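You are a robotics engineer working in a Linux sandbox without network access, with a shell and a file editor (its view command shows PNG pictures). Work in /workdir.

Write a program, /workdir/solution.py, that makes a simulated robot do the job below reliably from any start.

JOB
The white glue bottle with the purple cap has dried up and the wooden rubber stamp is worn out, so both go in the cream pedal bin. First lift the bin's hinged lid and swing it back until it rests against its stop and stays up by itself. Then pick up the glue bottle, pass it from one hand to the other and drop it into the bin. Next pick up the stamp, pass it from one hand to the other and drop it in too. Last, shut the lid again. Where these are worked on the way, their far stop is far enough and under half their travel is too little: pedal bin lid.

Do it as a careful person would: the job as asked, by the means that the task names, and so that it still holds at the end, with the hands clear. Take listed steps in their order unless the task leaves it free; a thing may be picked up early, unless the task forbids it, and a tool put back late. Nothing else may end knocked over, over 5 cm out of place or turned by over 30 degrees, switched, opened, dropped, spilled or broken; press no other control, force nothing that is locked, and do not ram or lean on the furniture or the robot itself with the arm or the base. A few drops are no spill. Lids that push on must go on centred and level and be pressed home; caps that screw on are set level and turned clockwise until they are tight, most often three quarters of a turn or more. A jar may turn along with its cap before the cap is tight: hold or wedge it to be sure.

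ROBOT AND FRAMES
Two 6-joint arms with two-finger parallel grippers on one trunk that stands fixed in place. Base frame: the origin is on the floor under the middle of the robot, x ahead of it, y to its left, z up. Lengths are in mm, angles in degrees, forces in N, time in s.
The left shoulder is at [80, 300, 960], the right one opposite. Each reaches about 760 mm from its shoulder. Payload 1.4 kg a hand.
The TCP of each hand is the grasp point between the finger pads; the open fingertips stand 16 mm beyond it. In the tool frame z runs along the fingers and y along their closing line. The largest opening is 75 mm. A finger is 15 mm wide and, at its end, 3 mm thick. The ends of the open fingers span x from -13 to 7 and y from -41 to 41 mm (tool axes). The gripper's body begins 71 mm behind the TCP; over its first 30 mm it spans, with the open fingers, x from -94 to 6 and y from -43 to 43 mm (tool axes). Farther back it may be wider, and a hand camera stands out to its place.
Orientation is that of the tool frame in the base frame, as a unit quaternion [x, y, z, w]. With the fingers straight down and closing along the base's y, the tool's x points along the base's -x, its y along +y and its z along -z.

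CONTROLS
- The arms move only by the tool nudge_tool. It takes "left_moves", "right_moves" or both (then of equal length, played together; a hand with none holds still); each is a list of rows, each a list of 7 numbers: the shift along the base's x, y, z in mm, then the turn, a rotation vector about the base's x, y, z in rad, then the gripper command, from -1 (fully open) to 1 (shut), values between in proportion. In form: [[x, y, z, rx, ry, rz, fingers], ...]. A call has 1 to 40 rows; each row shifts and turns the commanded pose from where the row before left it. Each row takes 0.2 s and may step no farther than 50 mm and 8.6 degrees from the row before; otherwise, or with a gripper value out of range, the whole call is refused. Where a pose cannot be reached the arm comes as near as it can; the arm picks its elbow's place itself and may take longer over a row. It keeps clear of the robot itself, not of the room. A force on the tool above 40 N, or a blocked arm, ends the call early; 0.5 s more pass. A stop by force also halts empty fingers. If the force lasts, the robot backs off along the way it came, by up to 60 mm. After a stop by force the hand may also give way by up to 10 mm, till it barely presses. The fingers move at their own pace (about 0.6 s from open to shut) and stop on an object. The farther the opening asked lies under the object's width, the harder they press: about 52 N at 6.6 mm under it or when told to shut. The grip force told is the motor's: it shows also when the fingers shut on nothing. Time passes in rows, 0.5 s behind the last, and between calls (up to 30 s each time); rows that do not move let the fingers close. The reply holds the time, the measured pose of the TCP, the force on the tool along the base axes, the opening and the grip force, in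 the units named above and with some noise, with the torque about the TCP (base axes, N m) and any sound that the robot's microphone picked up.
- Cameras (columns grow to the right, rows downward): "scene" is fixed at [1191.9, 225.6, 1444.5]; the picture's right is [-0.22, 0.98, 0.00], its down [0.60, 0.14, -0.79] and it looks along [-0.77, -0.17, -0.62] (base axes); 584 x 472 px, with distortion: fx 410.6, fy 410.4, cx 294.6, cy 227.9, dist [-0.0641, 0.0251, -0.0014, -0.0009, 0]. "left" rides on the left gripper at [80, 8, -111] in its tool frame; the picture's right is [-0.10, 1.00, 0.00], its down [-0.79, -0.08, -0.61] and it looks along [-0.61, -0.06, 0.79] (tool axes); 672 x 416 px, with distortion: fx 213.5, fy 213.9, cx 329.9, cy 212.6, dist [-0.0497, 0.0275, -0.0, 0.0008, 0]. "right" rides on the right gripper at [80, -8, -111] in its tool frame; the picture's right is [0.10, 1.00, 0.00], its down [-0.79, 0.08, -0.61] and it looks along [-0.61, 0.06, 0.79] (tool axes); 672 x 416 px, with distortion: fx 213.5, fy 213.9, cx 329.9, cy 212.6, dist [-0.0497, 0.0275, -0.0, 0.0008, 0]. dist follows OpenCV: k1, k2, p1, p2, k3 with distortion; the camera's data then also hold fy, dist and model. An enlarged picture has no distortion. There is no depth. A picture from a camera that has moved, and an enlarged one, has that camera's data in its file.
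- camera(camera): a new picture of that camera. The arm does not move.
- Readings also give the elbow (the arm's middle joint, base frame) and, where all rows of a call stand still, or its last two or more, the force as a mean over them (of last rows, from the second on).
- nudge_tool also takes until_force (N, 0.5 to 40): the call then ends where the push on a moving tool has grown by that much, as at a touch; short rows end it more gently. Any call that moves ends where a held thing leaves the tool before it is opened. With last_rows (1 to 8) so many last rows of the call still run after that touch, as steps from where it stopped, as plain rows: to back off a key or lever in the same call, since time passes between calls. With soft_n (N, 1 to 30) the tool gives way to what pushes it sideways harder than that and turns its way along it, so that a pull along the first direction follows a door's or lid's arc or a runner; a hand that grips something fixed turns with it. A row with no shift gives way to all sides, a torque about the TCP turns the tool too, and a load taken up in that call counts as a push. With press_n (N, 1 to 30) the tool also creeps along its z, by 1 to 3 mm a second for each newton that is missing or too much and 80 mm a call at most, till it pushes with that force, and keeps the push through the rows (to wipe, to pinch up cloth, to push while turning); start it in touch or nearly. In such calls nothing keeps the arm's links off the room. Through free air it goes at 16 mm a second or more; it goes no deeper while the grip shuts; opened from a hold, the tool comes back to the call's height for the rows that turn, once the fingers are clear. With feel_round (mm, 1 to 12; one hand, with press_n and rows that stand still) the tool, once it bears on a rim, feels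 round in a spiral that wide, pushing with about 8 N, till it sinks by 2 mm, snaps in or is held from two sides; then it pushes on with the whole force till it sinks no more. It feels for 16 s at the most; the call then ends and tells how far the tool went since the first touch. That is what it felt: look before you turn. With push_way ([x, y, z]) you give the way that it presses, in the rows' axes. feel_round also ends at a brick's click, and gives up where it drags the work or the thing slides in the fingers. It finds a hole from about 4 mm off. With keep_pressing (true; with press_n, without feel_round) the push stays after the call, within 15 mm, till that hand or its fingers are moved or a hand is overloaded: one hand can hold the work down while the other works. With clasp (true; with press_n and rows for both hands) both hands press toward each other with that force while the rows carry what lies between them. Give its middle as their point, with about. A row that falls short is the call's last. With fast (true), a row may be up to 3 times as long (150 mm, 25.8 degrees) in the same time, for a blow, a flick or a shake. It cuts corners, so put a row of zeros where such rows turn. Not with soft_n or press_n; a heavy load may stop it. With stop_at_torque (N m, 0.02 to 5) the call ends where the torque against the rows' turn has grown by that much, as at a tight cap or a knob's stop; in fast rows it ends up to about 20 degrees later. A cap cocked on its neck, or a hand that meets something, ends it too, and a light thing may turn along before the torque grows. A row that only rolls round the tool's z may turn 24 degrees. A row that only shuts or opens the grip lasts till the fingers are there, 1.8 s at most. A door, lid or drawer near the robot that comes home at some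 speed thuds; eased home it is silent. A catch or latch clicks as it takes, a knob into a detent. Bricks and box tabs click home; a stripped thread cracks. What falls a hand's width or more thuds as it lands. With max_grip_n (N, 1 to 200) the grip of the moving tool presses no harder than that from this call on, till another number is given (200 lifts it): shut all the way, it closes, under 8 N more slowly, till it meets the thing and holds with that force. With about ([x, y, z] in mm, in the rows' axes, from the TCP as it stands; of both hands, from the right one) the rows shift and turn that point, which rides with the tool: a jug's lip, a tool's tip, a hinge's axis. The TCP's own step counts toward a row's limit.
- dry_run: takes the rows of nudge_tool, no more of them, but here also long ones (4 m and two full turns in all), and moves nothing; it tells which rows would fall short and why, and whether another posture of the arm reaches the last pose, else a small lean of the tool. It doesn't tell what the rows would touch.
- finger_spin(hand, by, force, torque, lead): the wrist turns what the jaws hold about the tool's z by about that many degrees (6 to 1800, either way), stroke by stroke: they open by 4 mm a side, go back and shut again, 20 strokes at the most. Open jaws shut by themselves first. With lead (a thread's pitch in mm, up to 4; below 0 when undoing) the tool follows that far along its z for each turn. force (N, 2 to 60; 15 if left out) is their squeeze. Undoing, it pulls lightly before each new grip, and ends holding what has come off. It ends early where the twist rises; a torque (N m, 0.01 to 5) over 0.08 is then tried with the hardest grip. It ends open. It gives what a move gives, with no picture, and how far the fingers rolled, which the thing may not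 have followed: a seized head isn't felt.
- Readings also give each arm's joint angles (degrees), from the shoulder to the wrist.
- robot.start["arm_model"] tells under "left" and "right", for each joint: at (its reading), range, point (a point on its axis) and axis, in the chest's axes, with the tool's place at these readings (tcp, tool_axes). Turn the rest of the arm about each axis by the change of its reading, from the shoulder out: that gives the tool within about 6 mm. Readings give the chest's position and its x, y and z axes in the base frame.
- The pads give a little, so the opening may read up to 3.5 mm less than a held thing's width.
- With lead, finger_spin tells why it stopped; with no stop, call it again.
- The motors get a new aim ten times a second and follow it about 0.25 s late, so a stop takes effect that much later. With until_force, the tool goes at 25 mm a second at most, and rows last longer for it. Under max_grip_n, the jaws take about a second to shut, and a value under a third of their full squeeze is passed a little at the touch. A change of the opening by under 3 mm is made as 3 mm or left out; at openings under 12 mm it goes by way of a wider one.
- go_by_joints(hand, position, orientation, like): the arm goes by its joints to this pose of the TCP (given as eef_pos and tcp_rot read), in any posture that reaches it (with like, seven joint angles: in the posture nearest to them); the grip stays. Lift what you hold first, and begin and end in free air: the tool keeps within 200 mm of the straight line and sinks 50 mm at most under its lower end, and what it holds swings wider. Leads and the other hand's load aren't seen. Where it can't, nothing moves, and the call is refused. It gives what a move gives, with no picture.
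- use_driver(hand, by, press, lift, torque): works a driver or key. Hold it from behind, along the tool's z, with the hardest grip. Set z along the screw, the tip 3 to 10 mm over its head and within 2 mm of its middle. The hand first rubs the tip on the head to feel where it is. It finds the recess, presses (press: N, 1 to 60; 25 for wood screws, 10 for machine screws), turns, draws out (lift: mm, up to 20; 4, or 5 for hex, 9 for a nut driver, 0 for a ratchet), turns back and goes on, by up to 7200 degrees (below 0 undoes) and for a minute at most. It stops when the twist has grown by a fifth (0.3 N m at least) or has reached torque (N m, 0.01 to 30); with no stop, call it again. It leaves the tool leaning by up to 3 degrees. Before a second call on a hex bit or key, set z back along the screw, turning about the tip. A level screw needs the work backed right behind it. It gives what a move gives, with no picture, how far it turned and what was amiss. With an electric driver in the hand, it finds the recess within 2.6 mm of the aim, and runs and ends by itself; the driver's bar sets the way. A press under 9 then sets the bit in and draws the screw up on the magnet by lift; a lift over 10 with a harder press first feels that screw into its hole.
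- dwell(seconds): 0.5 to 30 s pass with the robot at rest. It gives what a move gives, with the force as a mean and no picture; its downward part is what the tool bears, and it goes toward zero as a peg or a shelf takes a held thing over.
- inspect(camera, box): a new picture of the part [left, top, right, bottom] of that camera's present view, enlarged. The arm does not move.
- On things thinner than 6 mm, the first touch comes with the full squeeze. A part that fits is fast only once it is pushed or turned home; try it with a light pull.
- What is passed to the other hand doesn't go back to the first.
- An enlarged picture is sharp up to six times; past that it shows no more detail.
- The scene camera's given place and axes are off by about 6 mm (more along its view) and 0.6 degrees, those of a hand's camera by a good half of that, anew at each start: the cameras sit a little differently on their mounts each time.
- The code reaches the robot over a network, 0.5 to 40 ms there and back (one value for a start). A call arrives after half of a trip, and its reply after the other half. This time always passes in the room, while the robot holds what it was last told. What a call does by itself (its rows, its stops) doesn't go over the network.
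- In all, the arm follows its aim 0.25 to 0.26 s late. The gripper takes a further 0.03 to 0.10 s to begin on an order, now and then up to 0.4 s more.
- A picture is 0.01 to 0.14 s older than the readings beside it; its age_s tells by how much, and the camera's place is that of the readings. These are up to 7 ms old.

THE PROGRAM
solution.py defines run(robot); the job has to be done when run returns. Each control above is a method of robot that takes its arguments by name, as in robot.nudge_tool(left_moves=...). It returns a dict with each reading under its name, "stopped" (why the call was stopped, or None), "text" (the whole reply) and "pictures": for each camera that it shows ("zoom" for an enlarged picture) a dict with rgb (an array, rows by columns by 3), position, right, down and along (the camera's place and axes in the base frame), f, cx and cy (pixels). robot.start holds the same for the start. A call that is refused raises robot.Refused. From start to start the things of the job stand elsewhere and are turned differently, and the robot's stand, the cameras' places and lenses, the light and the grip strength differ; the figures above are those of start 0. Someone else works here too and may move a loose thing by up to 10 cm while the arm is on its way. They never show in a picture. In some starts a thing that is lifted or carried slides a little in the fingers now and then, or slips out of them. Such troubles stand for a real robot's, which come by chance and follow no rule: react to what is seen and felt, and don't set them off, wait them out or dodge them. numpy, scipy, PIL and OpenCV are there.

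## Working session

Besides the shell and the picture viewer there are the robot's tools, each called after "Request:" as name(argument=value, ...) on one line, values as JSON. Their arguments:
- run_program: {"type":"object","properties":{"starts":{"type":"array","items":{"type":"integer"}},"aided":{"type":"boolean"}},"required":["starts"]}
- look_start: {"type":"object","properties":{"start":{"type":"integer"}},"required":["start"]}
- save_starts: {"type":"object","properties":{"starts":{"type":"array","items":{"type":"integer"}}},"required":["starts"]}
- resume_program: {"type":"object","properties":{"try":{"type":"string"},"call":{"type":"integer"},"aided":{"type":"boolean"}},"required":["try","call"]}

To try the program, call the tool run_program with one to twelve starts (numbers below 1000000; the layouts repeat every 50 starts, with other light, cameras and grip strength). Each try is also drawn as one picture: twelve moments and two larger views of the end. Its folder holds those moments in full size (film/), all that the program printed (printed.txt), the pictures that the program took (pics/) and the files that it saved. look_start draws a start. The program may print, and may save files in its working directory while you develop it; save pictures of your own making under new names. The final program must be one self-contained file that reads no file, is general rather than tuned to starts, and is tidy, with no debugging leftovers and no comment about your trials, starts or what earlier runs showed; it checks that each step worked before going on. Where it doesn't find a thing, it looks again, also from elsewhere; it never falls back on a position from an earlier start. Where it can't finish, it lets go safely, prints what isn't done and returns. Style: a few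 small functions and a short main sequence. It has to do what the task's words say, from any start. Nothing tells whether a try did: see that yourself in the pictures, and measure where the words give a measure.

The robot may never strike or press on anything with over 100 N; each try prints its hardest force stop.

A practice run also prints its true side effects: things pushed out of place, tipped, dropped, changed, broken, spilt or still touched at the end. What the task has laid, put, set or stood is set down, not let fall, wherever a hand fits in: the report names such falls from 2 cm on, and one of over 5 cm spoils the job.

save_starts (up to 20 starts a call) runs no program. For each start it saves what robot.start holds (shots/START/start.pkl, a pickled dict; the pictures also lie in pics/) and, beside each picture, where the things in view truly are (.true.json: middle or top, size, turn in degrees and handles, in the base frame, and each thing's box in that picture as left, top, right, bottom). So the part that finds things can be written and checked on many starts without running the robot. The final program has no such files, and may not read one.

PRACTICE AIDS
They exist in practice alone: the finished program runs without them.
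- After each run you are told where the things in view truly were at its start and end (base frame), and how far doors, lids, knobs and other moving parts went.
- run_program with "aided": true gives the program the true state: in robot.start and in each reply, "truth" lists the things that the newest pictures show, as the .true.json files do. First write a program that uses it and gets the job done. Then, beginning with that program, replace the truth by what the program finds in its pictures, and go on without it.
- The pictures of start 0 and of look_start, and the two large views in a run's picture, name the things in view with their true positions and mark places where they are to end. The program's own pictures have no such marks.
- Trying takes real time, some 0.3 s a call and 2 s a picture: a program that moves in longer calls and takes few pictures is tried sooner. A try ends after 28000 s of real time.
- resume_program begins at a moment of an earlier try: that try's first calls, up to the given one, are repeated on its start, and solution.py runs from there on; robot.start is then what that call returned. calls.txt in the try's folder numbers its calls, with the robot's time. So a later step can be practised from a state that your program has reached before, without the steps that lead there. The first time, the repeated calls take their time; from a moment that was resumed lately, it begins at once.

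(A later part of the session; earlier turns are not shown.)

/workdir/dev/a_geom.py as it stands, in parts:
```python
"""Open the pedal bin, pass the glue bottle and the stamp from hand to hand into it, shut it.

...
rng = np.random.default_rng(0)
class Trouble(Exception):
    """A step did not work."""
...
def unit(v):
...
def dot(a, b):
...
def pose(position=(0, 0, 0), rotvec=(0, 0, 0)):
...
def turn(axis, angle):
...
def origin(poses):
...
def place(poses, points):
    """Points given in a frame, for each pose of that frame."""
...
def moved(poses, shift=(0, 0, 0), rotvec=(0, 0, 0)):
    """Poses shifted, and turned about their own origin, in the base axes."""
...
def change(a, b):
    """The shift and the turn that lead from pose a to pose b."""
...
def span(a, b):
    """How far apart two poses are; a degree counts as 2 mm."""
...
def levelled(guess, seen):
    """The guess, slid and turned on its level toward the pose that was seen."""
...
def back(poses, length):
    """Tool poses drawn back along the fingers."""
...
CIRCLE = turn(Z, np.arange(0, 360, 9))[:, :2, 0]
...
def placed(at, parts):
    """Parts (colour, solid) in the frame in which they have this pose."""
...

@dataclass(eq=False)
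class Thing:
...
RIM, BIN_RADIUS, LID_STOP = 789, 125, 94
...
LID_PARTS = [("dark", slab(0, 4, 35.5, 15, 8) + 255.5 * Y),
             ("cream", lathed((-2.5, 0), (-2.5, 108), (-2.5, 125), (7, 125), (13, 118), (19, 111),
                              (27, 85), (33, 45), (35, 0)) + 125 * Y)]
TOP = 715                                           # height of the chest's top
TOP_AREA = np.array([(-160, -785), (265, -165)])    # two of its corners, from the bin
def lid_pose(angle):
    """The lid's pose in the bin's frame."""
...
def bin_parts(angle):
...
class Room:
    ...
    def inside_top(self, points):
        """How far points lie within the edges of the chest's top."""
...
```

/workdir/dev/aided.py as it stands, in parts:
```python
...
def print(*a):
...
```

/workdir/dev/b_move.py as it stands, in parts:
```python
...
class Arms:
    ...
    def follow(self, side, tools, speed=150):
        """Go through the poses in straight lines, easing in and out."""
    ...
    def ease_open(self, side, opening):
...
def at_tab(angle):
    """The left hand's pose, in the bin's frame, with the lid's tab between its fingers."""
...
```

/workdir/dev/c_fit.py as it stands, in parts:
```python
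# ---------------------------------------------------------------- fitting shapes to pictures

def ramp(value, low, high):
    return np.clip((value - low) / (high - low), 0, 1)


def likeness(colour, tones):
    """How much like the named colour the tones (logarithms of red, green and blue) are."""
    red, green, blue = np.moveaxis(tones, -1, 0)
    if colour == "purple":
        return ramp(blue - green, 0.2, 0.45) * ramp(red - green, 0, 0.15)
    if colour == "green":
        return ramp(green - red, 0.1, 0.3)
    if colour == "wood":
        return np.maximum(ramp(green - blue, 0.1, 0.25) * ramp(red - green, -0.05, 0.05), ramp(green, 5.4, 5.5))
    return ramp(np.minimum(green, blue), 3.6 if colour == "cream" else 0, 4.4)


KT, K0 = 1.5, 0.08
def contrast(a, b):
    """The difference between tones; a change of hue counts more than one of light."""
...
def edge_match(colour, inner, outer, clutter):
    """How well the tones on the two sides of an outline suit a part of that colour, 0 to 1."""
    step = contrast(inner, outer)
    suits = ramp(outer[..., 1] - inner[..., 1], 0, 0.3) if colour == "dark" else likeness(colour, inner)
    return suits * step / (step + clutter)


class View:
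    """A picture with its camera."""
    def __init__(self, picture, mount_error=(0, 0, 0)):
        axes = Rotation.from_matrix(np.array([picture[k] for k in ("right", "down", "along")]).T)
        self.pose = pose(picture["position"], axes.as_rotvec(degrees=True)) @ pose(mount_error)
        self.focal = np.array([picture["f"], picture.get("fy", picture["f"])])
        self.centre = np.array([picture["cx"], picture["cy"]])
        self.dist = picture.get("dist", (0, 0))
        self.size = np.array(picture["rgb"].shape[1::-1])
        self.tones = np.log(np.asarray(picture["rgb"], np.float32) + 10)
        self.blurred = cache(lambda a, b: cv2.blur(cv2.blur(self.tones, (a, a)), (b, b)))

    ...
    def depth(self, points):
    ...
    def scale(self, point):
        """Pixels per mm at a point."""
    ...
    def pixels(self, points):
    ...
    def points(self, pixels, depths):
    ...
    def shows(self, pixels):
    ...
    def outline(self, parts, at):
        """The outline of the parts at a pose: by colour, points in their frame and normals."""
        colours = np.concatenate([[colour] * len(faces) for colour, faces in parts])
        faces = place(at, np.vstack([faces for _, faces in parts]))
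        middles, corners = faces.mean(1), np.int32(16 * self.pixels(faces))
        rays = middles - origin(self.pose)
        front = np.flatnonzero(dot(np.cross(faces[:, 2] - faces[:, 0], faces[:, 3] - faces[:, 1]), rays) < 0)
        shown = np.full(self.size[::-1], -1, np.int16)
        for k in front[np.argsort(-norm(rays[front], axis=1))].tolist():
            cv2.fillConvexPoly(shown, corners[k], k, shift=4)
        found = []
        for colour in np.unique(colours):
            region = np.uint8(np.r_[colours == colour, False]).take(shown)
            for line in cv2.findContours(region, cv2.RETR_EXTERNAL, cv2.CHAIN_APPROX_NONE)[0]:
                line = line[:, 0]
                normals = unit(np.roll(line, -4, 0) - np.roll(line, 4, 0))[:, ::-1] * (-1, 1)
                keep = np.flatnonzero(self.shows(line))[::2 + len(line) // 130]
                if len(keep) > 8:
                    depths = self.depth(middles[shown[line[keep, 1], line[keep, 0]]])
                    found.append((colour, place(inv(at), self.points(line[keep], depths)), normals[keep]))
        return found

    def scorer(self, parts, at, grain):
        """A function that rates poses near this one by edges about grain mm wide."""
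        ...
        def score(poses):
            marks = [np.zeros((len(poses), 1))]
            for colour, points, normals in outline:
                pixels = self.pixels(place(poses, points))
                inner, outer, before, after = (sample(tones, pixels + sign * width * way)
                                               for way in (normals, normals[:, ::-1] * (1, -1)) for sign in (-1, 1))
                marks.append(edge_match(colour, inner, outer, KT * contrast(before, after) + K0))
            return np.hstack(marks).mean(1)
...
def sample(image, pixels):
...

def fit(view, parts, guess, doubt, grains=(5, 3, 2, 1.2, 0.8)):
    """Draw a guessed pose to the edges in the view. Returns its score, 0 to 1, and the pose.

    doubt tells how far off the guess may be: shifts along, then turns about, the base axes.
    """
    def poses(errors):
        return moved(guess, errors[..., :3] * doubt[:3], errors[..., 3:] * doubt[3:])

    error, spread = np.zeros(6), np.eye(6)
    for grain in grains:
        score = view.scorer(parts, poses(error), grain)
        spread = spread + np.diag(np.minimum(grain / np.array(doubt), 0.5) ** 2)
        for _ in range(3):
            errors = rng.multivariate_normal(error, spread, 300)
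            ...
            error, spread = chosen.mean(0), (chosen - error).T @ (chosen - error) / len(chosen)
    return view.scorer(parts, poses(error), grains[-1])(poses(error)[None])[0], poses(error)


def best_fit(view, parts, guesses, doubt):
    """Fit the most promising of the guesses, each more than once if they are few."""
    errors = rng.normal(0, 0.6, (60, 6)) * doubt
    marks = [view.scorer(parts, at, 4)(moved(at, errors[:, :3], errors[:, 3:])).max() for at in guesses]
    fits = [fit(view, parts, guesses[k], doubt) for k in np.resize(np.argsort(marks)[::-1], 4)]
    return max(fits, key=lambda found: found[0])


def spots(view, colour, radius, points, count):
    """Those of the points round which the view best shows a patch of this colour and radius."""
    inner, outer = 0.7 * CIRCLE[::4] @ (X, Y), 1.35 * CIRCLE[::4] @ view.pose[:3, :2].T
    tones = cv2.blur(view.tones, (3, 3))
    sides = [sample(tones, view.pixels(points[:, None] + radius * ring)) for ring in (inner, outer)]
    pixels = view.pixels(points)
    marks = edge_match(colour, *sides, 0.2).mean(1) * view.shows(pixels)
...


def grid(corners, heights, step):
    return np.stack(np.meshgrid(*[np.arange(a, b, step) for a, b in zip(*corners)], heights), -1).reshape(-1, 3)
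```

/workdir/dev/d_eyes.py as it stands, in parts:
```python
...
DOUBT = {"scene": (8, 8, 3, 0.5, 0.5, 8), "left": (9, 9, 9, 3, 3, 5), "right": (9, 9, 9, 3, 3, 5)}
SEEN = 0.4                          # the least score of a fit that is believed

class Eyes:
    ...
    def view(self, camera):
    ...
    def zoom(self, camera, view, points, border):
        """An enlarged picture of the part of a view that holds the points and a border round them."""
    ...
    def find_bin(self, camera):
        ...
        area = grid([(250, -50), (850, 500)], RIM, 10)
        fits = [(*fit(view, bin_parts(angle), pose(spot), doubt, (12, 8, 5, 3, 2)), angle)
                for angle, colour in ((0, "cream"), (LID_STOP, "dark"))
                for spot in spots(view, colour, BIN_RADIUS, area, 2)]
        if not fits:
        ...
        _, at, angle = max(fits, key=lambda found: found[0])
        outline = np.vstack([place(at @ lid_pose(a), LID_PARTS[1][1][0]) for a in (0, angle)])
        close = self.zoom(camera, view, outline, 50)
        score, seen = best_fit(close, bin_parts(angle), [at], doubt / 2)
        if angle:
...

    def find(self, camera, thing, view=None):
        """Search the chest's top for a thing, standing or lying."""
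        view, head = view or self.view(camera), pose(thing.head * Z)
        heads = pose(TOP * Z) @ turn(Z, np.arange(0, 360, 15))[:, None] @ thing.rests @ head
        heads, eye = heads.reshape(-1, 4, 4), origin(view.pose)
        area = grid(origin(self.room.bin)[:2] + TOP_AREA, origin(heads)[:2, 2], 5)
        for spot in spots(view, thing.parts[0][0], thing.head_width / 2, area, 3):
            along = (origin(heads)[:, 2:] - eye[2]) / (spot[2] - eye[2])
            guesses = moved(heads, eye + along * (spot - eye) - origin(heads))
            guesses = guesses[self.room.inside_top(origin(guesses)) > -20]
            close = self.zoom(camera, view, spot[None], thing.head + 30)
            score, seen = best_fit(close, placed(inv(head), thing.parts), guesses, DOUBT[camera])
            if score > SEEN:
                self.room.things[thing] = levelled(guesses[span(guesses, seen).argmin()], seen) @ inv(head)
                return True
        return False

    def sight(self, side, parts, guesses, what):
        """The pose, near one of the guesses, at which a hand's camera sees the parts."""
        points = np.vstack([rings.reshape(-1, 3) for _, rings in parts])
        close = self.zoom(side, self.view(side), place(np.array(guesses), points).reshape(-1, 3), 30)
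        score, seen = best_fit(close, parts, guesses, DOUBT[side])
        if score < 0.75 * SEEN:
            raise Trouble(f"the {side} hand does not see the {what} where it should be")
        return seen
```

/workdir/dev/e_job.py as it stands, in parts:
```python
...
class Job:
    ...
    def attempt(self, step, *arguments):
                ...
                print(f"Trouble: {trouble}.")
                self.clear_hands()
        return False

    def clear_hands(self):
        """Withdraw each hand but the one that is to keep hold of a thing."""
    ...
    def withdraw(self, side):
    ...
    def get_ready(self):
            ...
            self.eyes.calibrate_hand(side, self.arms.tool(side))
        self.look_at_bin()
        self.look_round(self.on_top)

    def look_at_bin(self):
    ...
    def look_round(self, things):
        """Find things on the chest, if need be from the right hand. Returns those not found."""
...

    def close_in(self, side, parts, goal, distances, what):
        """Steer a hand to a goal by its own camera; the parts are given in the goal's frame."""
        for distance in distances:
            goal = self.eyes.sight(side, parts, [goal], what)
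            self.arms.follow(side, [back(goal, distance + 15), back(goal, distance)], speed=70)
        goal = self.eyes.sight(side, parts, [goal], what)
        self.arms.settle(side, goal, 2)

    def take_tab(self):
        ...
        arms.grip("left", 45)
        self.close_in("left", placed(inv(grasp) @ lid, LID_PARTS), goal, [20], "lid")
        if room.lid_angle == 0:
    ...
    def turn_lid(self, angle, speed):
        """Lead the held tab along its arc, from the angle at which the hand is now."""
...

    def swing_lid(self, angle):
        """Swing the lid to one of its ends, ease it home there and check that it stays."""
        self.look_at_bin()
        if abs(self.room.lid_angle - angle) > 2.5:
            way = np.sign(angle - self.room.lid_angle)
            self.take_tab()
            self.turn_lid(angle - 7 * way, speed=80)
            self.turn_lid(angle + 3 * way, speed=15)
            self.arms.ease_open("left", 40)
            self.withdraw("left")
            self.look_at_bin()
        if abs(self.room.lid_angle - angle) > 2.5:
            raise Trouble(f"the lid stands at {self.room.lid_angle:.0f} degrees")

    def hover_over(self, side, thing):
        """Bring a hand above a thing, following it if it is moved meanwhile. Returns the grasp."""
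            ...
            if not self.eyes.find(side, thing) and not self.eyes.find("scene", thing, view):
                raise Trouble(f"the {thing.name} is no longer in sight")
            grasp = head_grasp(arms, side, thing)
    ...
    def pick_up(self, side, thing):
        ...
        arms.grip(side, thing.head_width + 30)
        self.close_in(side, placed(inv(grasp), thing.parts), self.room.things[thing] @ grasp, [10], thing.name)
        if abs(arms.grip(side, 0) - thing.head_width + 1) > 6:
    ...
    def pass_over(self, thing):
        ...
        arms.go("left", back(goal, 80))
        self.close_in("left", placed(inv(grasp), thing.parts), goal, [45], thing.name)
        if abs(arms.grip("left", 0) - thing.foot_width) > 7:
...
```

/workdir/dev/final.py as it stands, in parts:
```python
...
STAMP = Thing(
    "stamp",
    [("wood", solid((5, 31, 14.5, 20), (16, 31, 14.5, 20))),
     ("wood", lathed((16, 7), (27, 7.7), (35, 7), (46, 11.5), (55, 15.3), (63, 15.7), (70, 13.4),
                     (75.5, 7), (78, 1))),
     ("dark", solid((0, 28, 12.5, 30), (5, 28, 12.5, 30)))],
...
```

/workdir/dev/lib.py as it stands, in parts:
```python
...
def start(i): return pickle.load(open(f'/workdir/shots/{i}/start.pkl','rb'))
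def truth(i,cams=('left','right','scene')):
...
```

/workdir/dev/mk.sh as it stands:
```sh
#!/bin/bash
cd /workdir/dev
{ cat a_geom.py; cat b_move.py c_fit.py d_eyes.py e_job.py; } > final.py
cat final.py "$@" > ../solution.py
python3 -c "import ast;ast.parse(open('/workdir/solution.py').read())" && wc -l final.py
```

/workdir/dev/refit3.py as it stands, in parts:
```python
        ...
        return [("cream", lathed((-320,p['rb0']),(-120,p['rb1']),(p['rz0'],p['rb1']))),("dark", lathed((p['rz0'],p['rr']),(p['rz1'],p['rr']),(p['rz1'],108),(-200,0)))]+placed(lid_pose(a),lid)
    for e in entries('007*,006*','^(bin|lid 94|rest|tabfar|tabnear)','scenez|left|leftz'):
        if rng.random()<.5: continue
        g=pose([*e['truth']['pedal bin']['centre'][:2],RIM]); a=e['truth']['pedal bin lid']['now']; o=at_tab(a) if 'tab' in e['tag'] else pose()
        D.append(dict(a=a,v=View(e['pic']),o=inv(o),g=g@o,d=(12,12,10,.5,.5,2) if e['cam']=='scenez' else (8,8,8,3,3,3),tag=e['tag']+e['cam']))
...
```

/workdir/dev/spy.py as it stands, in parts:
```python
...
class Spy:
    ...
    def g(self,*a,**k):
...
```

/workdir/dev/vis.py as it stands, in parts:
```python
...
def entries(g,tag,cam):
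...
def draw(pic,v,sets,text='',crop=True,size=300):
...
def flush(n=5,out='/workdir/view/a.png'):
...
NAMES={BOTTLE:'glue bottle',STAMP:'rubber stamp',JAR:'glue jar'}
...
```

View /workdir/view/a.png

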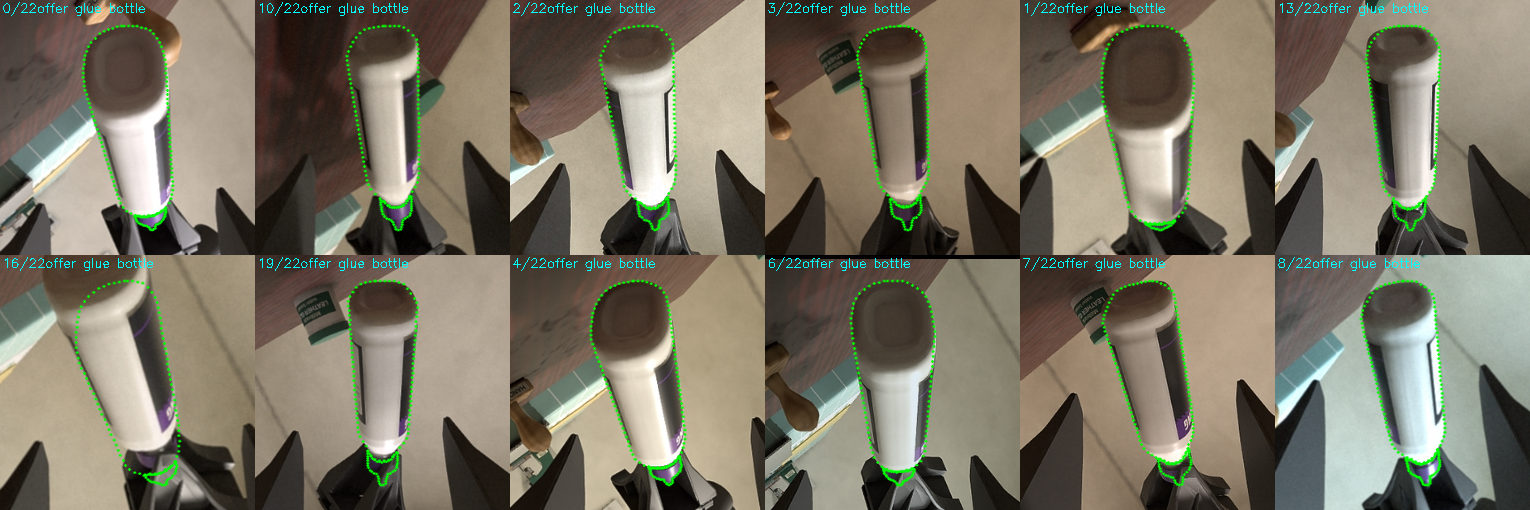

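```bash
cd /workdir/dev && cat > bench.py <<'E'
exec(open('vis.py').read())
import os
cv2.setNumThreads(1)
D=[]
for e in entries('007*,006*','^(offer|held|hover glue|tabfar)','.*z'):
    if 'tab' in e['tag']:
        a=e['truth']['pedal bin lid']['now']; o=at_tab(a); g=pose([*e['truth']['pedal bin']['centre'][:2],RIM]); P=bin_parts(a)
    else:
        th=[t for t in NAMES if e['tag'].endswith(t.name)][0]; g=e['guess']; o=pose((th.foot if e['cam']=='leftz' else th.head)*Z); P=th.parts
    D.append(dict(pic=e['pic'],P=placed(inv(o),P),g=g@o,tag=e['tag'],id=e['id']))
dd=np.array((9,9,9,3,3,5))
def pert(g,k=1): r=rng.normal(size=6)*k; return moved(g,r[:3]*10,r[3:]*3)
if not os.path.exists('/tmp/opt.pkl'):
    O=[]
    for d in D:
        v=View(d['pic']); O.append(max([fit(v,d['P'],pert(d['g'],.8),dd,(5,3,2,1.2,.8)[k%2:]) for k in range(24)],key=lambda r:r[0]))
    pickle.dump(O,open('/tmp/opt.pkl','wb'))
    for t in sorted({d['tag'] for d in D}): print(t,np.array([100*o[0] for d,o in zip(D,O) if d['tag']==t]).astype(int))
O=pickle.load(open('/tmp/opt.pkl','rb'))
def fit2(view,parts,guess,doubt,grains=(4,3,2.2,1.6,1.2,0.8),n0=2000,n=600,keep=40,its=2,wide=1.3,F=0.6):
    def poses(errors): return moved(guess, errors[..., :3] * doubt[:3], errors[..., 3:] * doubt[3:])
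    errors=rng.normal(0,wide,(n0,6)); errors[0]=0
    for grain in grains:
        score=view.scorer(parts,poses(errors[0]),grain)
        for _ in range(its):
            chosen=errors[np.argsort(0.003*dot(errors,errors)-score(poses(errors)))[:keep]]
            a,b,c=chosen[rng.integers(keep,size=(3,n))]
            errors=np.r_[chosen,a+rng.uniform(0,1,(n,1))*(F*(b-c)+rng.normal(size=(n,6))*np.minimum(grain*np.array([1,1,1,.7,.7,.7])/doubt,.6))]
    return view.scorer(parts,poses(errors[0]),grains[-1])(poses(errors[:1]))[0],poses(errors[0])
mx=lambda L:max(L,key=lambda r:r[0])
V=dict(old1=lambda v,P,g:fit(v,P,g,dd),old4=lambda v,P,g:best_fit(v,P,[g],dd),
 oldp4=lambda v,P,g:mx([fit(v,P,pert(g,.8*(k>0)),dd,(5,3,2,1.2,.8)[k%2:]) for k in range(4)]),
 de1=lambda v,P,g:fit2(v,P,g,dd),de3=lambda v,P,g:fit2(v,P,g,dd,its=3),
 defi=lambda v,P,g:fit2(v,P,g,dd,grains=(2.5,2,1.6,1.2,1,.8),its=3),
 dex2=lambda v,P,g:mx([fit2(v,P,g,dd,n0=1000,n=400,keep=25) for _ in range(2)]),
 deco=lambda v,P,g:fit2(v,P,g,dd,grains=(6,4,2.5,1.6,1.2,.8),its=3))
for name in sys.argv[1:]:
    R={}; t0=time.time(); r2=np.random.default_rng(1)
    for d,o in zip(D,O):
        v=View(d['pic'])
        for _ in range(2):
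            r=r2.normal(size=6); s,at=V[name](v,d['P'],moved(o[1],r[:3]*10,r[3:]*3)); R.setdefault(d['tag'],[]).append((norm(change(o[1],at)[0])>5 and s<o[0]-.02,o[0]-s))
    print(name,round((time.time()-t0)/len(D)/2,2),{k:int(sum(a for a,_ in x)) for k,x in R.items()},round(np.median([b for x in R.values() for _,b in x]),3),flush=True)
E
export OMP_NUM_THREADS=1 OPENBLAS_NUM_THREADS=1; python3 bench.py
```

```text
held glue bottle [74 78 61 66 71 49 64 50 77 47 69 73]
held stamp [47 66 54 72 58 52 63 56 72 61 66 65]
hover glue bottle [72 64 74 65 66 71 73 72 69 66 73 78 77]
offer glue bottle [65 54 42 48 59 48 40 48 54 46 44 50]
offer stamp [66 79 74 74 76 79 73 77 73 75 75 77]
tabfar 0 [65 63 65 61 62 67 64 65 65 65 66 64 64 65]
tabfar 94 [65 65 65 66 65 65 64 65 66 65 68]
```

```bash
cd /workdir/dev; export OMP_NUM_THREADS=1 OPENBLAS_NUM_THREADS=1; python3 bench.py old1 old4 oldp4 de1 dex2 > /tmp/a.txt & python3 bench.py de3 defi deco > /tmp/b.txt; wait; cat /tmp/a.txt /tmp/b.txt | tr -d "'"
```

```text
old1 0.13 {tabfar 0: 2, hover glue bottle: 2, held glue bottle: 0, offer glue bottle: 1, held stamp: 3, offer stamp: 0, tabfar 94: 2} 0.009
de3 2.03 {tabfar 0: 3, hover glue bottle: 4, held glue bottle: 1, offer glue bottle: 2, held stamp: 3, offer stamp: 0, tabfar 94: 5} 0.011
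defi 0.35 {tabfar 0: 3, hover glue bottle: 0, held glue bottle: 0, offer glue bottle: 1, held stamp: 0, offer stamp: 0, tabfar 94: 1} 0.01
deco 0.34 {tabfar 0: 2, hover glue bottle: 5, held glue bottle: 1, offer glue bottle: 4, held stamp: 2, offer stamp: 3, tabfar 94: 3} 0.012
```

```bash
cd /workdir/dev; free -m | head -2; python3 - <<'E'
s=open('c_fit.py').read()
s=s.replace("self.tones = np.log","self.tones = tones = np.log").replace("cv2.blur(cv2.blur(self.tones, (a, a))","cv2.blur(cv2.blur(tones, (a, a))")
open('c_fit.py','w').write(s)
s=open('bench.py').read()
s=s.replace(" de1=",""" fine1=lambda v,P,g:fit(v,P,g,dd,(3,2.2,1.6,1.2,.8)),fine4=lambda v,P,g:mx([fit(v,P,pert(g,.7*(k>0)),dd,np.geomspace((4,2.5,3,2)[k],.8,5)) for k in range(4)]),
 de1=""")
open('bench.py','w').write(s)
E
export OMP_NUM_THREADS=1 OPENBLAS_NUM_THREADS=1; python3 bench.py old4 oldp4 > /tmp/a.txt & python3 bench.py fine1 fine4 > /tmp/b.txt; wait; cat /tmp/a.txt /tmp/b.txt | tr -d "'"
```

```text
               total        used        free      shared  buff/cache   available
Mem:            3984         401        3590          13         211        3583
old4 0.52 {tabfar 0: 1, hover glue bottle: 1, held glue bottle: 0, offer glue bottle: 0, held stamp: 2, offer stamp: 0, tabfar 94: 1} 0.005
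oldp4 0.44 {tabfar 0: 0, hover glue bottle: 1, held glue bottle: 0, offer glue bottle: 2, held stamp: 1, offer stamp: 0, tabfar 94: 0} 0.004
fine1 0.14 {tabfar 0: 1, hover glue bottle: 0, held glue bottle: 0, offer glue bottle: 1, held stamp: 1, offer stamp: 0, tabfar 94: 2} 0.008
fine4 0.51 {tabfar 0: 0, hover glue bottle: 0, held glue bottle: 0, offer glue bottle: 1, held stamp: 0, offer stamp: 0, tabfar 94: 0} 0.004
```

```bash
cd /workdir/dev; python3 - <<'E'
s=open('c_fit.py').read()
s=s.replace("def fit(view, parts, guess, doubt, grains=(5, 3, 2, 1.2, 0.8)):","def fit(view, parts, guess, doubt, coarsest):").replace("for grain in grains:","for grain in np.geomspace(coarsest, 0.8, 5):").replace("poses(error), grains[-1])","poses(error), grain)")
a=s.index('def best_fit('); b=s.index('def spots(')
s=s[:a]+'''def best_fit(view, parts, guesses, doubt):
    """The best of six fits that begin near the most promising of the guesses."""
    errors = rng.normal(0, 0.7, (80, 6)) * doubt
    starts = moved(np.array(guesses)[:, None], errors[:, :3], errors[:, 3:])
    marks = np.array([view.scorer(parts, at, 3)(near) for at, near in zip(guesses, starts)])
    fits = []
    for k, grain in zip(np.resize(np.argsort(-marks.max(1))[:4], 6), (2.5, 4, 3, 2.5, 3.5, 2)):
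        fits.append(fit(view, parts, starts[k, marks[k].argmax()], doubt, grain))
        marks[k, marks[k].argmax()] = 0
    return max(fits, key=lambda found: found[0])


'''+s[b:]
open('c_fit.py','w').write(s)
E
cat > v5.py <<'E'
exec(open('vis.py').read())
import lib
D=[dict(pic=lib.start(i)['pictures']['scene'],truth=lib.truth(i),tag='start',id=str(i),cam='scene') for i in range(20)]
D+=list(entries('007*,006*','^(rest|lid 94)','scene'))+list(entries('007*,006*','^hover','right'))+list(entries('008*','find right','right'))
def marksf(view,colour,radius,points,kind):
    inner, outer = 0.7 * CIRCLE[::2] @ (X, Y), 1.4 * CIRCLE[::2] @ view.pose[:3, :2].T
    tones = view.blurred(1,3)
    a,b = [sample(tones, view.pixels(points[:, None] + radius * ring)) for ring in (inner, outer)]
    if kind==0: return edge_match(colour,a,b,.2).mean(1)
    if kind==1: return likeness(colour,a).mean(1)**2*(1-likeness(colour,b).mean(1))
    if kind==2: m=edge_match(colour,a,b,.2); return (m*np.roll(m,10,1)).mean(1)**.5
    if kind==3: m=likeness(colour,a)*(1-.8*likeness(colour,b)); return (m*np.roll(m,10,1)).mean(1)**.5
    if kind==4: m=edge_match(colour,a,b,.2)*(1-.6*likeness(colour,b)); return (m*np.roll(m,10,1)).mean(1)**.5
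for kind in range(5):
  R={}
  for e in D:
    v=View(e['pic']); T=e['truth']
    for th in NAMES:
        if e['cam']=='right' and not e['tag'].endswith(th.name): continue
        h=np.r_[T[NAMES[th]]['centre'][:2],TOP+th.head]; r=th.head_width/2
        pts=grid(T['pedal bin']['centre'][:2]+TOP_AREA,TOP+origin(th.rests@pose(th.head*Z))[:2,2],5)
        px=v.pixels(pts); m=marksf(v,th.parts[0][0],r,pts,kind)*v.shows(px)*(v.depth(pts)>80)
        for n in range(9):
            k=m.argmax()
            if norm(px[k]-v.pixels(h))<26*v.scale(h): break
            m[norm(px-px[k],axis=1)<1.5*r*v.scale(pts[k])]=0
        R.setdefault((th.name,e['cam']),[]).append((n,m[k],e['id']))
  print(kind)
  for k,x in R.items(): print('  ',k,[f'{i}:{n}' for n,m,i in x if n],'min %.2f'%min(m for n,m,i in x if n<8))
E
python3 v5.py | tr -d "'"
```

```text
0
   (glue bottle, scene) [10/15:8, 3/15:8, 13/15:8, 19/15:8] min 0.10
   (stamp, scene) [0:4, 1:2, 2:4, 4:3, 5:2, 6:3, 7:1, 8:2, 9:3, 10:4, 11:3, 13:2, 14:1, 16:2, 17:3, 18:1, 0/0:5, 0/15:6, 10/0:4, 10/15:4, 2/0:4, 2/15:4, 3/15:1, 1/0:4, 1/15:5, 13/0:1, 13/15:8, 16/0:2, 16/15:2, 18/15:6, 4/0:3, 4/15:5, 5/0:2, 5/15:2, 6/0:3, 7/0:1, 7/15:1, 8/0:3, 8/15:4] min 0.59
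   (glue jar, scene) [] min 0.36
   (glue bottle, right) [] min 0.79
   (stamp, right) [0/27:8, 10/27:5, 2/27:5, 3/27:8, 1/26:8, 13/26:8, 16/26:8, 19/26:1, 4/26:2, 6/26:5, 7/26:6, 8/26:4, 51/12:1, 51/56:6, 51/68:8, 51/80:6, 51/92:4, 51/100:1, 51/113:2, 51/119:4, 52/63:7, 52/82:6, 52/96:5, 52/110:5, 52/124:4, 52/136:4] min 0.71
1
   (glue bottle, scene) [10/15:8, 3/15:8, 13/15:8, 19/15:8] min 0.01
   (stamp, scene) [0:2, 2:1, 3:5, 4:8, 5:1, 8:1, 9:2, 10:5, 11:2, 12:1, 13:1, 14:2, 15:2, 16:1, 17:3, 19:1, 0/0:2, 0/15:2, 10/0:5, 10/15:8, 3/0:3, 3/15:4, 13/0:1, 13/15:8, 16/0:1, 16/15:1, 18/0:1, 18/15:1, 19/0:1, 4/0:8, 4/15:8, 5/0:1, 5/15:1, 8/15:1] min 0.37
   (glue jar, scene) [] min 0.20
   (glue bottle, right) [] min 0.84
   (stamp, right) [2/27:4, 13/26:1, 8/26:2, 51/12:2, 51/52:1, 51/56:1, 51/64:2, 51/68:1, 51/76:1, 51/80:1, 51/88:1, 51/92:1, 51/100:1, 51/113:2, 51/119:3, 52/59:1, 52/63:1, 52/78:1, 52/82:4, 52/92:1, 52/96:2, 52/106:1, 52/110:3, 52/120:1, 52/124:3, 52/132:1, 52/136:2] min 0.42
2
   (glue bottle, scene) [5:8, 10/15:8, 3/15:8, 13/15:8, 19/15:8] min 0.49
   (stamp, scene) [0:4, 1:2, 2:4, 4:3, 5:2, 6:3, 7:1, 8:2, 9:3, 10:4, 11:3, 13:2, 14:1, 16:2, 17:3, 18:1, 0/0:5, 0/15:6, 10/0:4, 10/15:4, 2/0:4, 2/15:4, 3/15:1, 1/0:4, 1/15:5, 13/0:2, 13/15:8, 16/0:2, 16/15:2, 18/15:4, 4/0:3, 4/15:4, 5/0:2, 5/15:2, 6/0:3, 7/0:1, 7/15:1, 8/0:3, 8/15:4] min 0.60
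   (glue jar, scene) [] min 0.31
   (glue bottle, right) [] min 0.80
   (stamp, right) [0/27:8, 10/27:5, 2/27:5, 3/27:8, 1/26:8, 13/26:8, 16/26:8, 19/26:1, 4/26:2, 6/26:4, 7/26:8, 8/26:3, 51/12:1, 51/56:8, 51/68:8, 51/80:8, 51/92:8, 51/100:1, 51/113:2, 51/119:8, 52/63:7, 52/82:7, 52/96:6, 52/110:7, 52/124:6, 52/136:6] min 0.71
3
   (glue bottle, scene) [5:8, 10/15:8, 3/15:8, 13/15:8, 19/15:8] min 0.57
   (stamp, scene) [0:1, 2:1, 3:8, 4:8, 5:1, 8:1, 9:1, 10:5, 11:2, 12:1, 13:1, 14:3, 15:3, 16:2, 17:3, 19:1, 0/0:1, 0/15:2, 10/0:5, 10/15:8, 3/0:5, 3/15:4, 13/0:1, 13/15:8, 16/0:2, 16/15:2, 19/0:1, 4/0:8, 4/15:8, 5/0:1, 5/15:1, 6/0:1, 6/15:1] min 0.40
   (glue jar, scene) [] min 0.39
   (glue bottle, right) [] min 0.90
   (stamp, right) [2/27:5, 13/26:3, 16/26:1, 8/26:5, 51/12:2, 51/52:1, 51/56:3, 51/64:2, 51/68:2, 51/76:1, 51/80:2, 51/88:2, 51/92:3, 51/100:1, 51/113:2, 51/119:4, 52/59:1, 52/63:3, 52/78:1, 52/82:7, 52/92:1, 52/96:5, 52/106:1, 52/110:7, 52/120:1, 52/124:7, 52/132:1, 52/136:5] min 0.53
4
   (glue bottle, scene) [5:8, 10/15:8, 3/15:8, 13/15:8, 19/15:8] min 0.49
   (stamp, scene) [3:2, 4:8, 9:1, 10:6, 11:1, 12:1, 15:1, 16:1, 17:3, 19:1, 10/0:7, 10/15:5, 3/0:1, 3/15:1, 13/15:8, 16/0:1, 16/15:1, 19/0:1, 4/0:8, 4/15:8] min 0.39
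   (glue jar, scene) [] min 0.31
   (glue bottle, right) [] min 0.78
   (stamp, right) [2/27:5, 1/26:2, 13/26:3, 7/26:3, 8/26:2, 51/12:1, 51/52:1, 51/56:1, 51/64:1, 51/68:1, 51/76:1, 51/80:2, 51/88:1, 51/100:2, 51/113:2, 51/119:4, 52/63:2, 52/82:3, 52/96:3, 52/110:4, 52/124:4, 52/136:3] min 0.47
```

```bash
cd /workdir/dev; python3 - <<'E'
s=open('c_fit.py').read()
s=s.replace("return np.maximum(ramp(green - blue, 0.1, 0.25) * ramp(red - green, -0.05, 0.05), ramp(green, 5.4, 5.5))","return ramp(green - blue, 0.1, 0.25) * ramp(red - green, -0.05, 0.05)")
open('c_fit.py','w').write(s)
s=open('v5.py').read()
a=s.index('def marksf'); b=s.index('  R={}')
s=s[:a]+'''def patch(view,colour,points,ri,ro,k):
    inner, outer = ri * CIRCLE[::2] @ (X, Y), ro * CIRCLE[::2] @ view.pose[:3, :2].T
    a,b = [sample(view.blurred(1,3), view.pixels(points[:, None] + ring)) for ring in (inner, outer)]
    return (edge_match(colour,a,b,.2)*(1-k*likeness(colour,b))).mean(1)
def marksf(view,th,r,points,kind):
    f=points*(1,1,0)+(TOP+14)*Z
    return patch(view,th.parts[0][0],points,.7*r,1.4*r,(.0,.5,0)[kind])*patch(view,th.parts[1][0],f,10,40,(.0,.5,.8)[kind])
S={}
for e in D:
    v=View(e['pic']); T=e['truth']
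    if e['cam']=='right' and 'stamp' not in e['tag'] or 'lid' in e['tag']: continue
    t=T['rubber stamp']; s,at=best_fit(v,STAMP.parts,[pose([*t['centre'][:2],TOP],t['yaw']*Z)],(12,12,5,2,2,3))
    f=lambda p:np.median(sample(v.tones,v.pixels(p)[None])[0],0)@np.array([[0,1,0],[1,-1,0],[0,1,-1]]).T
    if s>.45: S.setdefault('head',[]).append(f(place(at,60*Z+rng.normal(0,5,(30,3))))); S.setdefault('block',[]).append(f(place(at,14*Z+rng.uniform(-1,1,(30,3))*(26,10,0))))
    S.setdefault('chest',[]).append(f(place(at,CIRCLE@(X,Y)*55)))
    if e['cam']=='scene':
        S.setdefault('lid',[]).append(f(T['pedal bin lid']['centre']+rng.normal(0,30,(30,3))))
        S.setdefault('shoulder',[]).append(f(T['glue bottle']['centre']+20*Z+rng.normal(0,8,(30,3))))
        S.setdefault('floor',[]).append(f((100,500,0)+rng.normal(0,100,(30,3))))
for k,x in S.items(): print(k,len(x),(100*np.percentile(x,[0,10,50,90,100],axis=0).T).astype(int).tolist())
for kind in range(3):
'''+s[b:].replace("marksf(v,th.parts[0][0]","marksf(v,th")
open('v5.py','w').write(s)
E
python3 v5.py | tr -d "'"
```

```text
head 69 [[427, 466, 506, 533, 543], [6, 17, 21, 26, 33], [25, 29, 33, 40, 43]]
block 69 [[417, 442, 461, 492, 532], [14, 20, 25, 30, 38], [25, 29, 35, 42, 48]]
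chest 70 [[363, 384, 431, 451, 474], [7, 20, 28, 33, 36], [-4, 2, 8, 13, 19]]
lid 34 [[536, 541, 554, 557, 557], [-3, -2, 0, 3, 7], [0, 0, 6, 8, 13]]
shoulder 34 [[445, 467, 504, 542, 544], [-4, 1, 5, 12, 18], [-24, -2, 6, 13, 19]]
floor 34 [[498, 504, 525, 539, 557], [-2, 6, 13, 17, 23], [0, 21, 31, 35, 38]]
0
   (glue bottle, scene) [10/15:8, 3/15:8, 13/15:8, 19/15:8] min 0.06
   (stamp, scene) [0:3, 2:1, 4:1, 5:2, 9:1, 17:5, 18:1, 0/0:4, 0/15:4, 2/0:1, 2/15:1, 1/0:1, 13/15:8, 18/15:7, 19/0:2, 4/0:1, 4/15:1, 5/0:2, 5/15:2, 8/0:1, 8/15:1] min 0.37
   (glue jar, scene) [] min 0.26
   (glue bottle, right) [] min 0.54
   (stamp, right) [10/27:3, 2/27:1, 3/27:4, 1/26:5, 13/26:4, 16/26:3, 19/26:1, 4/26:3, 6/26:1, 7/26:8, 8/26:1, 51/12:1, 51/56:3, 51/68:3, 51/80:3, 51/92:3, 51/100:1, 51/113:2, 51/119:1, 52/63:2, 52/82:3, 52/96:2, 52/110:3, 52/124:3, 52/136:2] min 0.55
1
   (glue bottle, scene) [10/15:8, 3/15:8, 13/15:8, 19/15:8] min 0.04
   (stamp, scene) [3:1, 4:2, 9:1, 10:4, 15:1, 17:1, 10/0:4, 10/15:5, 3/0:1, 3/15:1, 13/15:8, 4/0:2, 4/15:1] min 0.22
   (glue jar, scene) [] min 0.13
   (glue bottle, right) [] min 0.27
   (stamp, right) [1/26:2, 13/26:1, 16/26:3, 7/26:4, 51/12:1, 51/56:2, 51/64:1, 51/68:2, 51/80:2, 51/92:2, 51/100:2, 51/113:2, 51/119:2, 52/63:1, 52/110:1, 52/124:3] min 0.29
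2
   (glue bottle, scene) [10/15:8, 3/15:8, 13/15:8, 19/15:8] min 0.02
   (stamp, scene) [4:1, 9:1, 15:2, 18:1, 0/0:1, 0/15:1, 10/15:3, 3/0:1, 13/15:8, 18/15:1, 4/0:1, 4/15:1, 8/0:1, 8/15:1] min 0.32
   (glue jar, scene) [] min 0.05
   (glue bottle, right) [] min 0.14
   (stamp, right) [10/27:1, 2/27:1, 3/27:3, 1/26:2, 13/26:2, 16/26:2, 19/26:1, 4/26:1, 7/26:4, 8/26:1, 51/56:2, 51/68:3, 51/80:3, 51/92:3, 51/100:2, 51/113:2, 51/119:1, 52/63:2, 52/82:2, 52/96:2, 52/110:3, 52/124:2, 52/136:2] min 0.30
```

```bash
cd /workdir/dev; python3 - <<'E'
s=open('c_fit.py').read()
a=s.index('def likeness'); b=s.index('KT, K0')
s=s[:a]+s[b:]
s=s.replace('''def ramp(''','''# Tones are the logarithms of red, green and blue; these weights bring out a hue in them.
HUES = {"purple": (0.3, -1.3, 1), "green": (-1, 1, 0), "wood": (0.4, 0.6, -1)}


def ramp(''')
s=s.replace('''    step = contrast(inner, outer)
    suits = ramp(outer[..., 1] - inner[..., 1], 0, 0.3) if colour == "dark" else likeness(colour, inner)
''','''    if colour in HUES:
        hue = np.float32(HUES[colour])
        suits = ramp(inner @ hue, 0.15, 0.3) * ramp((inner - outer) @ hue, -0.12, 0.15)
    elif colour == "dark":
        suits = ramp(outer[..., 1] - inner[..., 1], 0, 0.3)
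    else:
        suits = ramp(inner[..., 1], 3.6 if colour == "cream" else 0, 4.4)
    step = contrast(inner, outer)
''')
open('c_fit.py','w').write(s)
s=open('v5.py').read()
a=s.index('def patch'); b=s.index('  R={}')
s=s[:a]+'''def patch(view,colour,points,ri,ro,k):
    inner, outer = ri * CIRCLE[::2] @ (X, Y), ro * CIRCLE[::2] @ view.pose[:3, :2].T
    a,b = [sample(view.blurred(1,3), view.pixels(points[:, None] + ring)) for ring in (inner, outer)]
    return edge_match(colour,a,b,k).mean(1)
def marksf(view,th,r,points,kind):
    f=points*(1,1,0)+(TOP+14)*Z; k=(.2,.05,.05)[kind]
    return patch(view,th.parts[0][0],points,.7*r,1.4*r,k)*(patch(view,th.parts[1][0],f,10,40,k) if kind<2 else 1)
for kind in range(3):
'''+s[b:].replace("            m[norm","            if kind==1 and n==0: draw(e['pic'],v,[(th.parts,pose(pts[k]*(1,1,0)+TOP*Z),G)],e['id'],False,300)\n            m[norm")+"IM[:]=IM[::1+len(IM)//11];flush(5)\n"
open('v5.py','w').write(s)
E
python3 v5.py | tr -d "'"
```

```text
0
   (glue bottle, scene) [10/15:8, 3/15:8, 13/15:8, 19/15:8] min 0.26
   (stamp, scene) [5:1, 6:2, 9:1, 17:1, 13/15:8, 18/0:1, 19/15:1, 5/0:1, 5/15:1, 6/0:2, 6/15:1] min 0.31
   (glue jar, scene) [] min 0.17
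   (glue bottle, right) [] min 0.54
   (stamp, right) [10/27:2, 2/27:1, 3/27:2, 1/26:6, 13/26:5, 16/26:2, 4/26:1, 7/26:7, 51/68:1, 51/80:1, 51/100:1, 51/119:1, 52/63:1, 52/82:1, 52/92:1, 52/96:2, 52/124:2, 52/136:2] min 0.41
1
   (glue bottle, scene) [10/15:8, 3/15:8, 13/15:8, 19/15:8] min 0.38
   (stamp, scene) [6:2, 9:1, 17:1, 10/15:1, 13/15:8, 18/0:1, 19/15:1, 6/0:2, 6/15:1, 8/15:1] min 0.47
   (glue jar, scene) [] min 0.26
   (glue bottle, right) [] min 0.71
   (stamp, right) [10/27:2, 3/27:2, 1/26:5, 13/26:6, 16/26:3, 4/26:1, 7/26:5, 51/100:1, 51/119:1, 52/82:1, 52/92:1, 52/96:1, 52/106:1, 52/124:1, 52/136:1] min 0.64
2
   (glue bottle, scene) [10/15:8, 3/15:8, 13/15:8, 19/15:8] min 0.46
   (stamp, scene) [2:2, 4:2, 5:1, 6:5, 9:2, 10:1, 11:1, 14:2, 15:3, 17:1, 10/0:1, 10/15:2, 2/0:2, 2/15:2, 13/15:8, 16/15:1, 18/0:1, 19/0:1, 19/15:1, 4/0:1, 4/15:2, 5/0:1, 5/15:1, 6/0:5, 6/15:2, 8/0:1, 8/15:4] min 0.66
   (glue jar, scene) [] min 0.28
   (glue bottle, right) [] min 0.92
   (stamp, right) [0/27:8, 10/27:2, 2/27:8, 3/27:8, 1/26:8, 13/26:8, 16/26:8, 4/26:1, 6/26:2, 7/26:4, 8/26:8, 51/52:1, 51/56:8, 51/64:1, 51/68:8, 51/80:8, 51/92:8, 51/100:1, 51/119:8, 52/59:1, 52/63:8, 52/78:1, 52/82:8, 52/92:1, 52/96:8, 52/106:1, 52/110:8, 52/120:1, 52/124:8, 52/132:1, 52/136:8] min 0.75
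```

View /workdir/view/a.png

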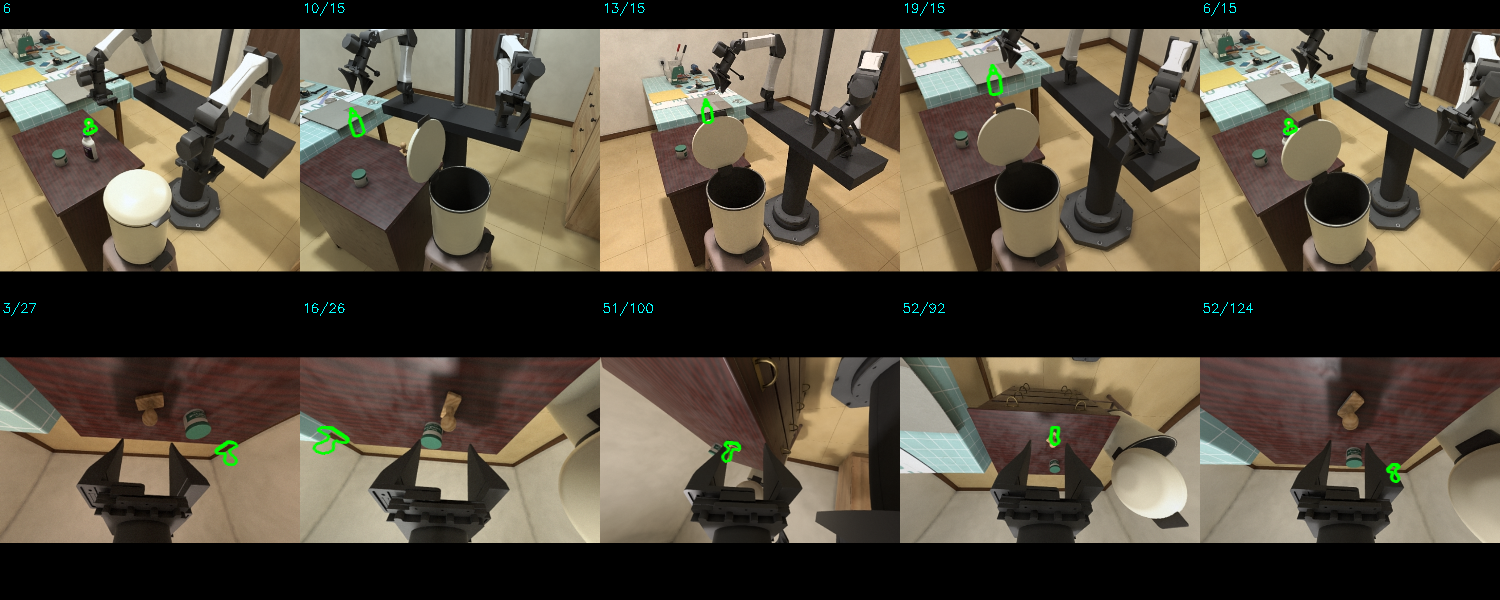

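```bash
cd /workdir/dev; python3 - <<'E'
s=open('c_fit.py').read()
s=s.replace("KT, K0 = 1.5, 0.08\n","").replace("KT * contrast(before, after) + K0","1.5 * contrast(before, after) + 0.08")
a=s.index('def spots('); b=s.index('def grid(')
s=s[:a]+'''def patches(view, colour, points, inner, outer):
    """How well the view shows at each point a patch of the colour, with a radius between these."""
    rings = inner * CIRCLE[::2] @ (X, Y), outer * CIRCLE[::2] @ view.pose[:3, :2].T
    sides = [sample(view.blurred(1, 3), view.pixels(points[:, None] + ring)) for ring in rings]
    steep = ramp(unit(origin(view.pose) - points)[:, 2], 0.25, 0.5)
    return edge_match(colour, *sides, 0.08).mean(1) * steep * view.shows(view.pixels(points))


def peaks(view, points, marks, apart, count):
    """The points with the best marks that lie so far apart in the view."""
    pixels = view.pixels(points)
    while count and marks.max() > 0.08:
        k, count = marks.argmax(), count - 1
        yield points[k]
        marks = marks * (norm(pixels - pixels[k], axis=1) > apart * view.scale(points[k]))


'''+s[b:]
open('c_fit.py','w').write(s)

s=open('d_eyes.py').read()
s=s.replace("pose(spot), doubt, (12, 8, 5, 3, 2))","pose(spot), doubt, 10)").replace("for spot in spots(view, colour, BIN_RADIUS, area, 2)]","for spot in peaks(view, area, patches(view, colour, area, 100, 140), 40, 3)]")
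s=s.replace('''        outline = np.vstack([place(at @ lid_pose(a), LID_PARTS[1][1][0]) for a in (0, angle)])
        close = self.zoom(camera, view, outline, 50)''','''        close = self.zoom(camera, view, corners(LID_PARTS, at @ lid_pose([0, angle])), 50)''')
a=s.index('    def find(self')
s=s[:a]+'''    def find(self, camera, thing, view=None):
        """Search the chest's top for a thing, standing or lying."""
        view, head = view or self.view(camera), pose(thing.head * Z)
        heads = (pose(TOP * Z) @ turn(Z, np.arange(0, 360, 15))[:, None] @ thing.rests @ head).reshape(-1, 4, 4)
        area = grid(origin(self.room.bin)[:2] + TOP_AREA, origin(heads)[:2, 2], 5)
        area = area[self.room.inside_top(area) > 10]
        marks = (patches(view, thing.parts[0][0], area, 0.35 * thing.head_width, 0.7 * thing.head_width)
                 * patches(view, thing.parts[1][0], area * (1, 1, 0) + (TOP + 14) * Z, 10, 40))
        eye, best = origin(view.pose), SEEN
        for spot in peaks(view, area, marks, 0.7 * thing.head_width, 4):
            along = (origin(heads)[:, 2:] - eye[2]) / (spot[2] - eye[2])
            guesses = moved(heads, eye + along * (spot - eye) - origin(heads))
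            guesses = guesses[self.room.inside_top(origin(guesses)) > 0]
            close = self.zoom(camera, view, spot[None], thing.head + 30)
            score, seen = best_fit(close, placed(inv(head), thing.parts), guesses, DOUBT[camera])
            if score > best:
                best = score
                self.room.things[thing] = levelled(guesses[span(guesses, seen).argmin()], seen) @ inv(head)
            if best > SURE:
                break
        return best > SEEN

    def sight(self, side, parts, guesses, what):
        """The pose, near one of the guesses, at which a hand's camera sees the parts."""
        close = self.zoom(side, self.view(side), corners(parts, guesses), 30)
        score, seen = best_fit(close, parts, guesses, DOUBT[side])
        if score < GLIMPSED:
            raise Trouble(f"the {side} hand does not see the {what} where it should be")
        return seen


'''
s=s.replace("SEEN = 0.4                          # the least score of a fit that is believed","# Scores of a fit: enough where a thing is expected, enough in a search, enough to end the search.\nGLIMPSED, SEEN, SURE = 0.33, 0.42, 0.55")
open('d_eyes.py','w').write(s)

s=open('a_geom.py').read()
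s=s.replace('@dataclass(eq','''def corners(parts, poses):
    """The corners of the parts' faces at all of these poses."""
    return place(np.array(poses), np.vstack([faces[:, 0] for _, faces in parts])).reshape(-1, 3)


@dataclass(eq''')
open('a_geom.py','w').write(s)
s=open('c_fit.py').read()
s=s.replace("middles, corners = ","middles, polygons = ").replace("corners[k]","polygons[k]").replace("def grid(corners,","def grid(area,").replace("zip(*corners)","zip(*area)")
open('c_fit.py','w').write(s)

s=open('e_job.py').read()
a=s.index('    def swing_lid('); b=s.index('    def hover_over(')
s=s[:a]+'''    def swing_lid(self, angle):
        """Swing the lid to one of its ends, ease it home there and check that it stays."""
        way = 1 if angle == LID_STOP else -1
        for _ in range(2):
            if way * (angle - self.room.lid_angle) > 2:
                self.take_tab()
                self.turn_lid(angle - 7 * way, speed=80)
                self.turn_lid(angle + 3 * way, speed=15)
                self.arms.ease_open("left", 40)
                self.withdraw("left")
                self.look_at_bin()
        if way * (angle - self.room.lid_angle) > 5:
            raise Trouble(f"the lid stands at {self.room.lid_angle:.0f} degrees")

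'''+s[b:]
s=s.replace('''                self.clear_hands()
        return False''','''                self.clear_hands()
                with suppress(*self.errors):
                    self.look_at_bin()
        return False''')
s=s.replace('''            self.look_at_bin()
            if thing in self.look_round([thing]):''','''            if thing not in self.room.things and thing in self.look_round([thing]):''')
s=s.replace('''                raise Trouble(f"the {thing.name} is no longer in sight")''','''                del things[thing]
                raise Trouble(f"the {thing.name} is no longer in sight")''')
s=s.replace('placed(inv(grasp) @ lid, LID_PARTS), goal, [20], "lid")','placed(inv(grasp), bin_parts(room.lid_angle)), goal, 20, "lid")').replace("goal, [45], thing","goal, 55, thing").replace("@ grasp, [10], thing","@ grasp, 10, thing")
s=s.replace('''goal, distances, what):''','''goal, distance, what):''').replace('''        for distance in distances:
            goal = self.eyes.sight(side, parts, [goal], what)
            self.arms.follow(side, [back(goal, distance + 15), back(goal, distance)], speed=70)
''','''        goal = self.eyes.sight(side, parts, [goal], what)
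        self.arms.follow(side, [back(goal, distance + 20), back(goal, distance)], speed=70)
''')
open('e_job.py','w').write(s)
E
./mk.sh spy.py
```

```text
958 final.py
```

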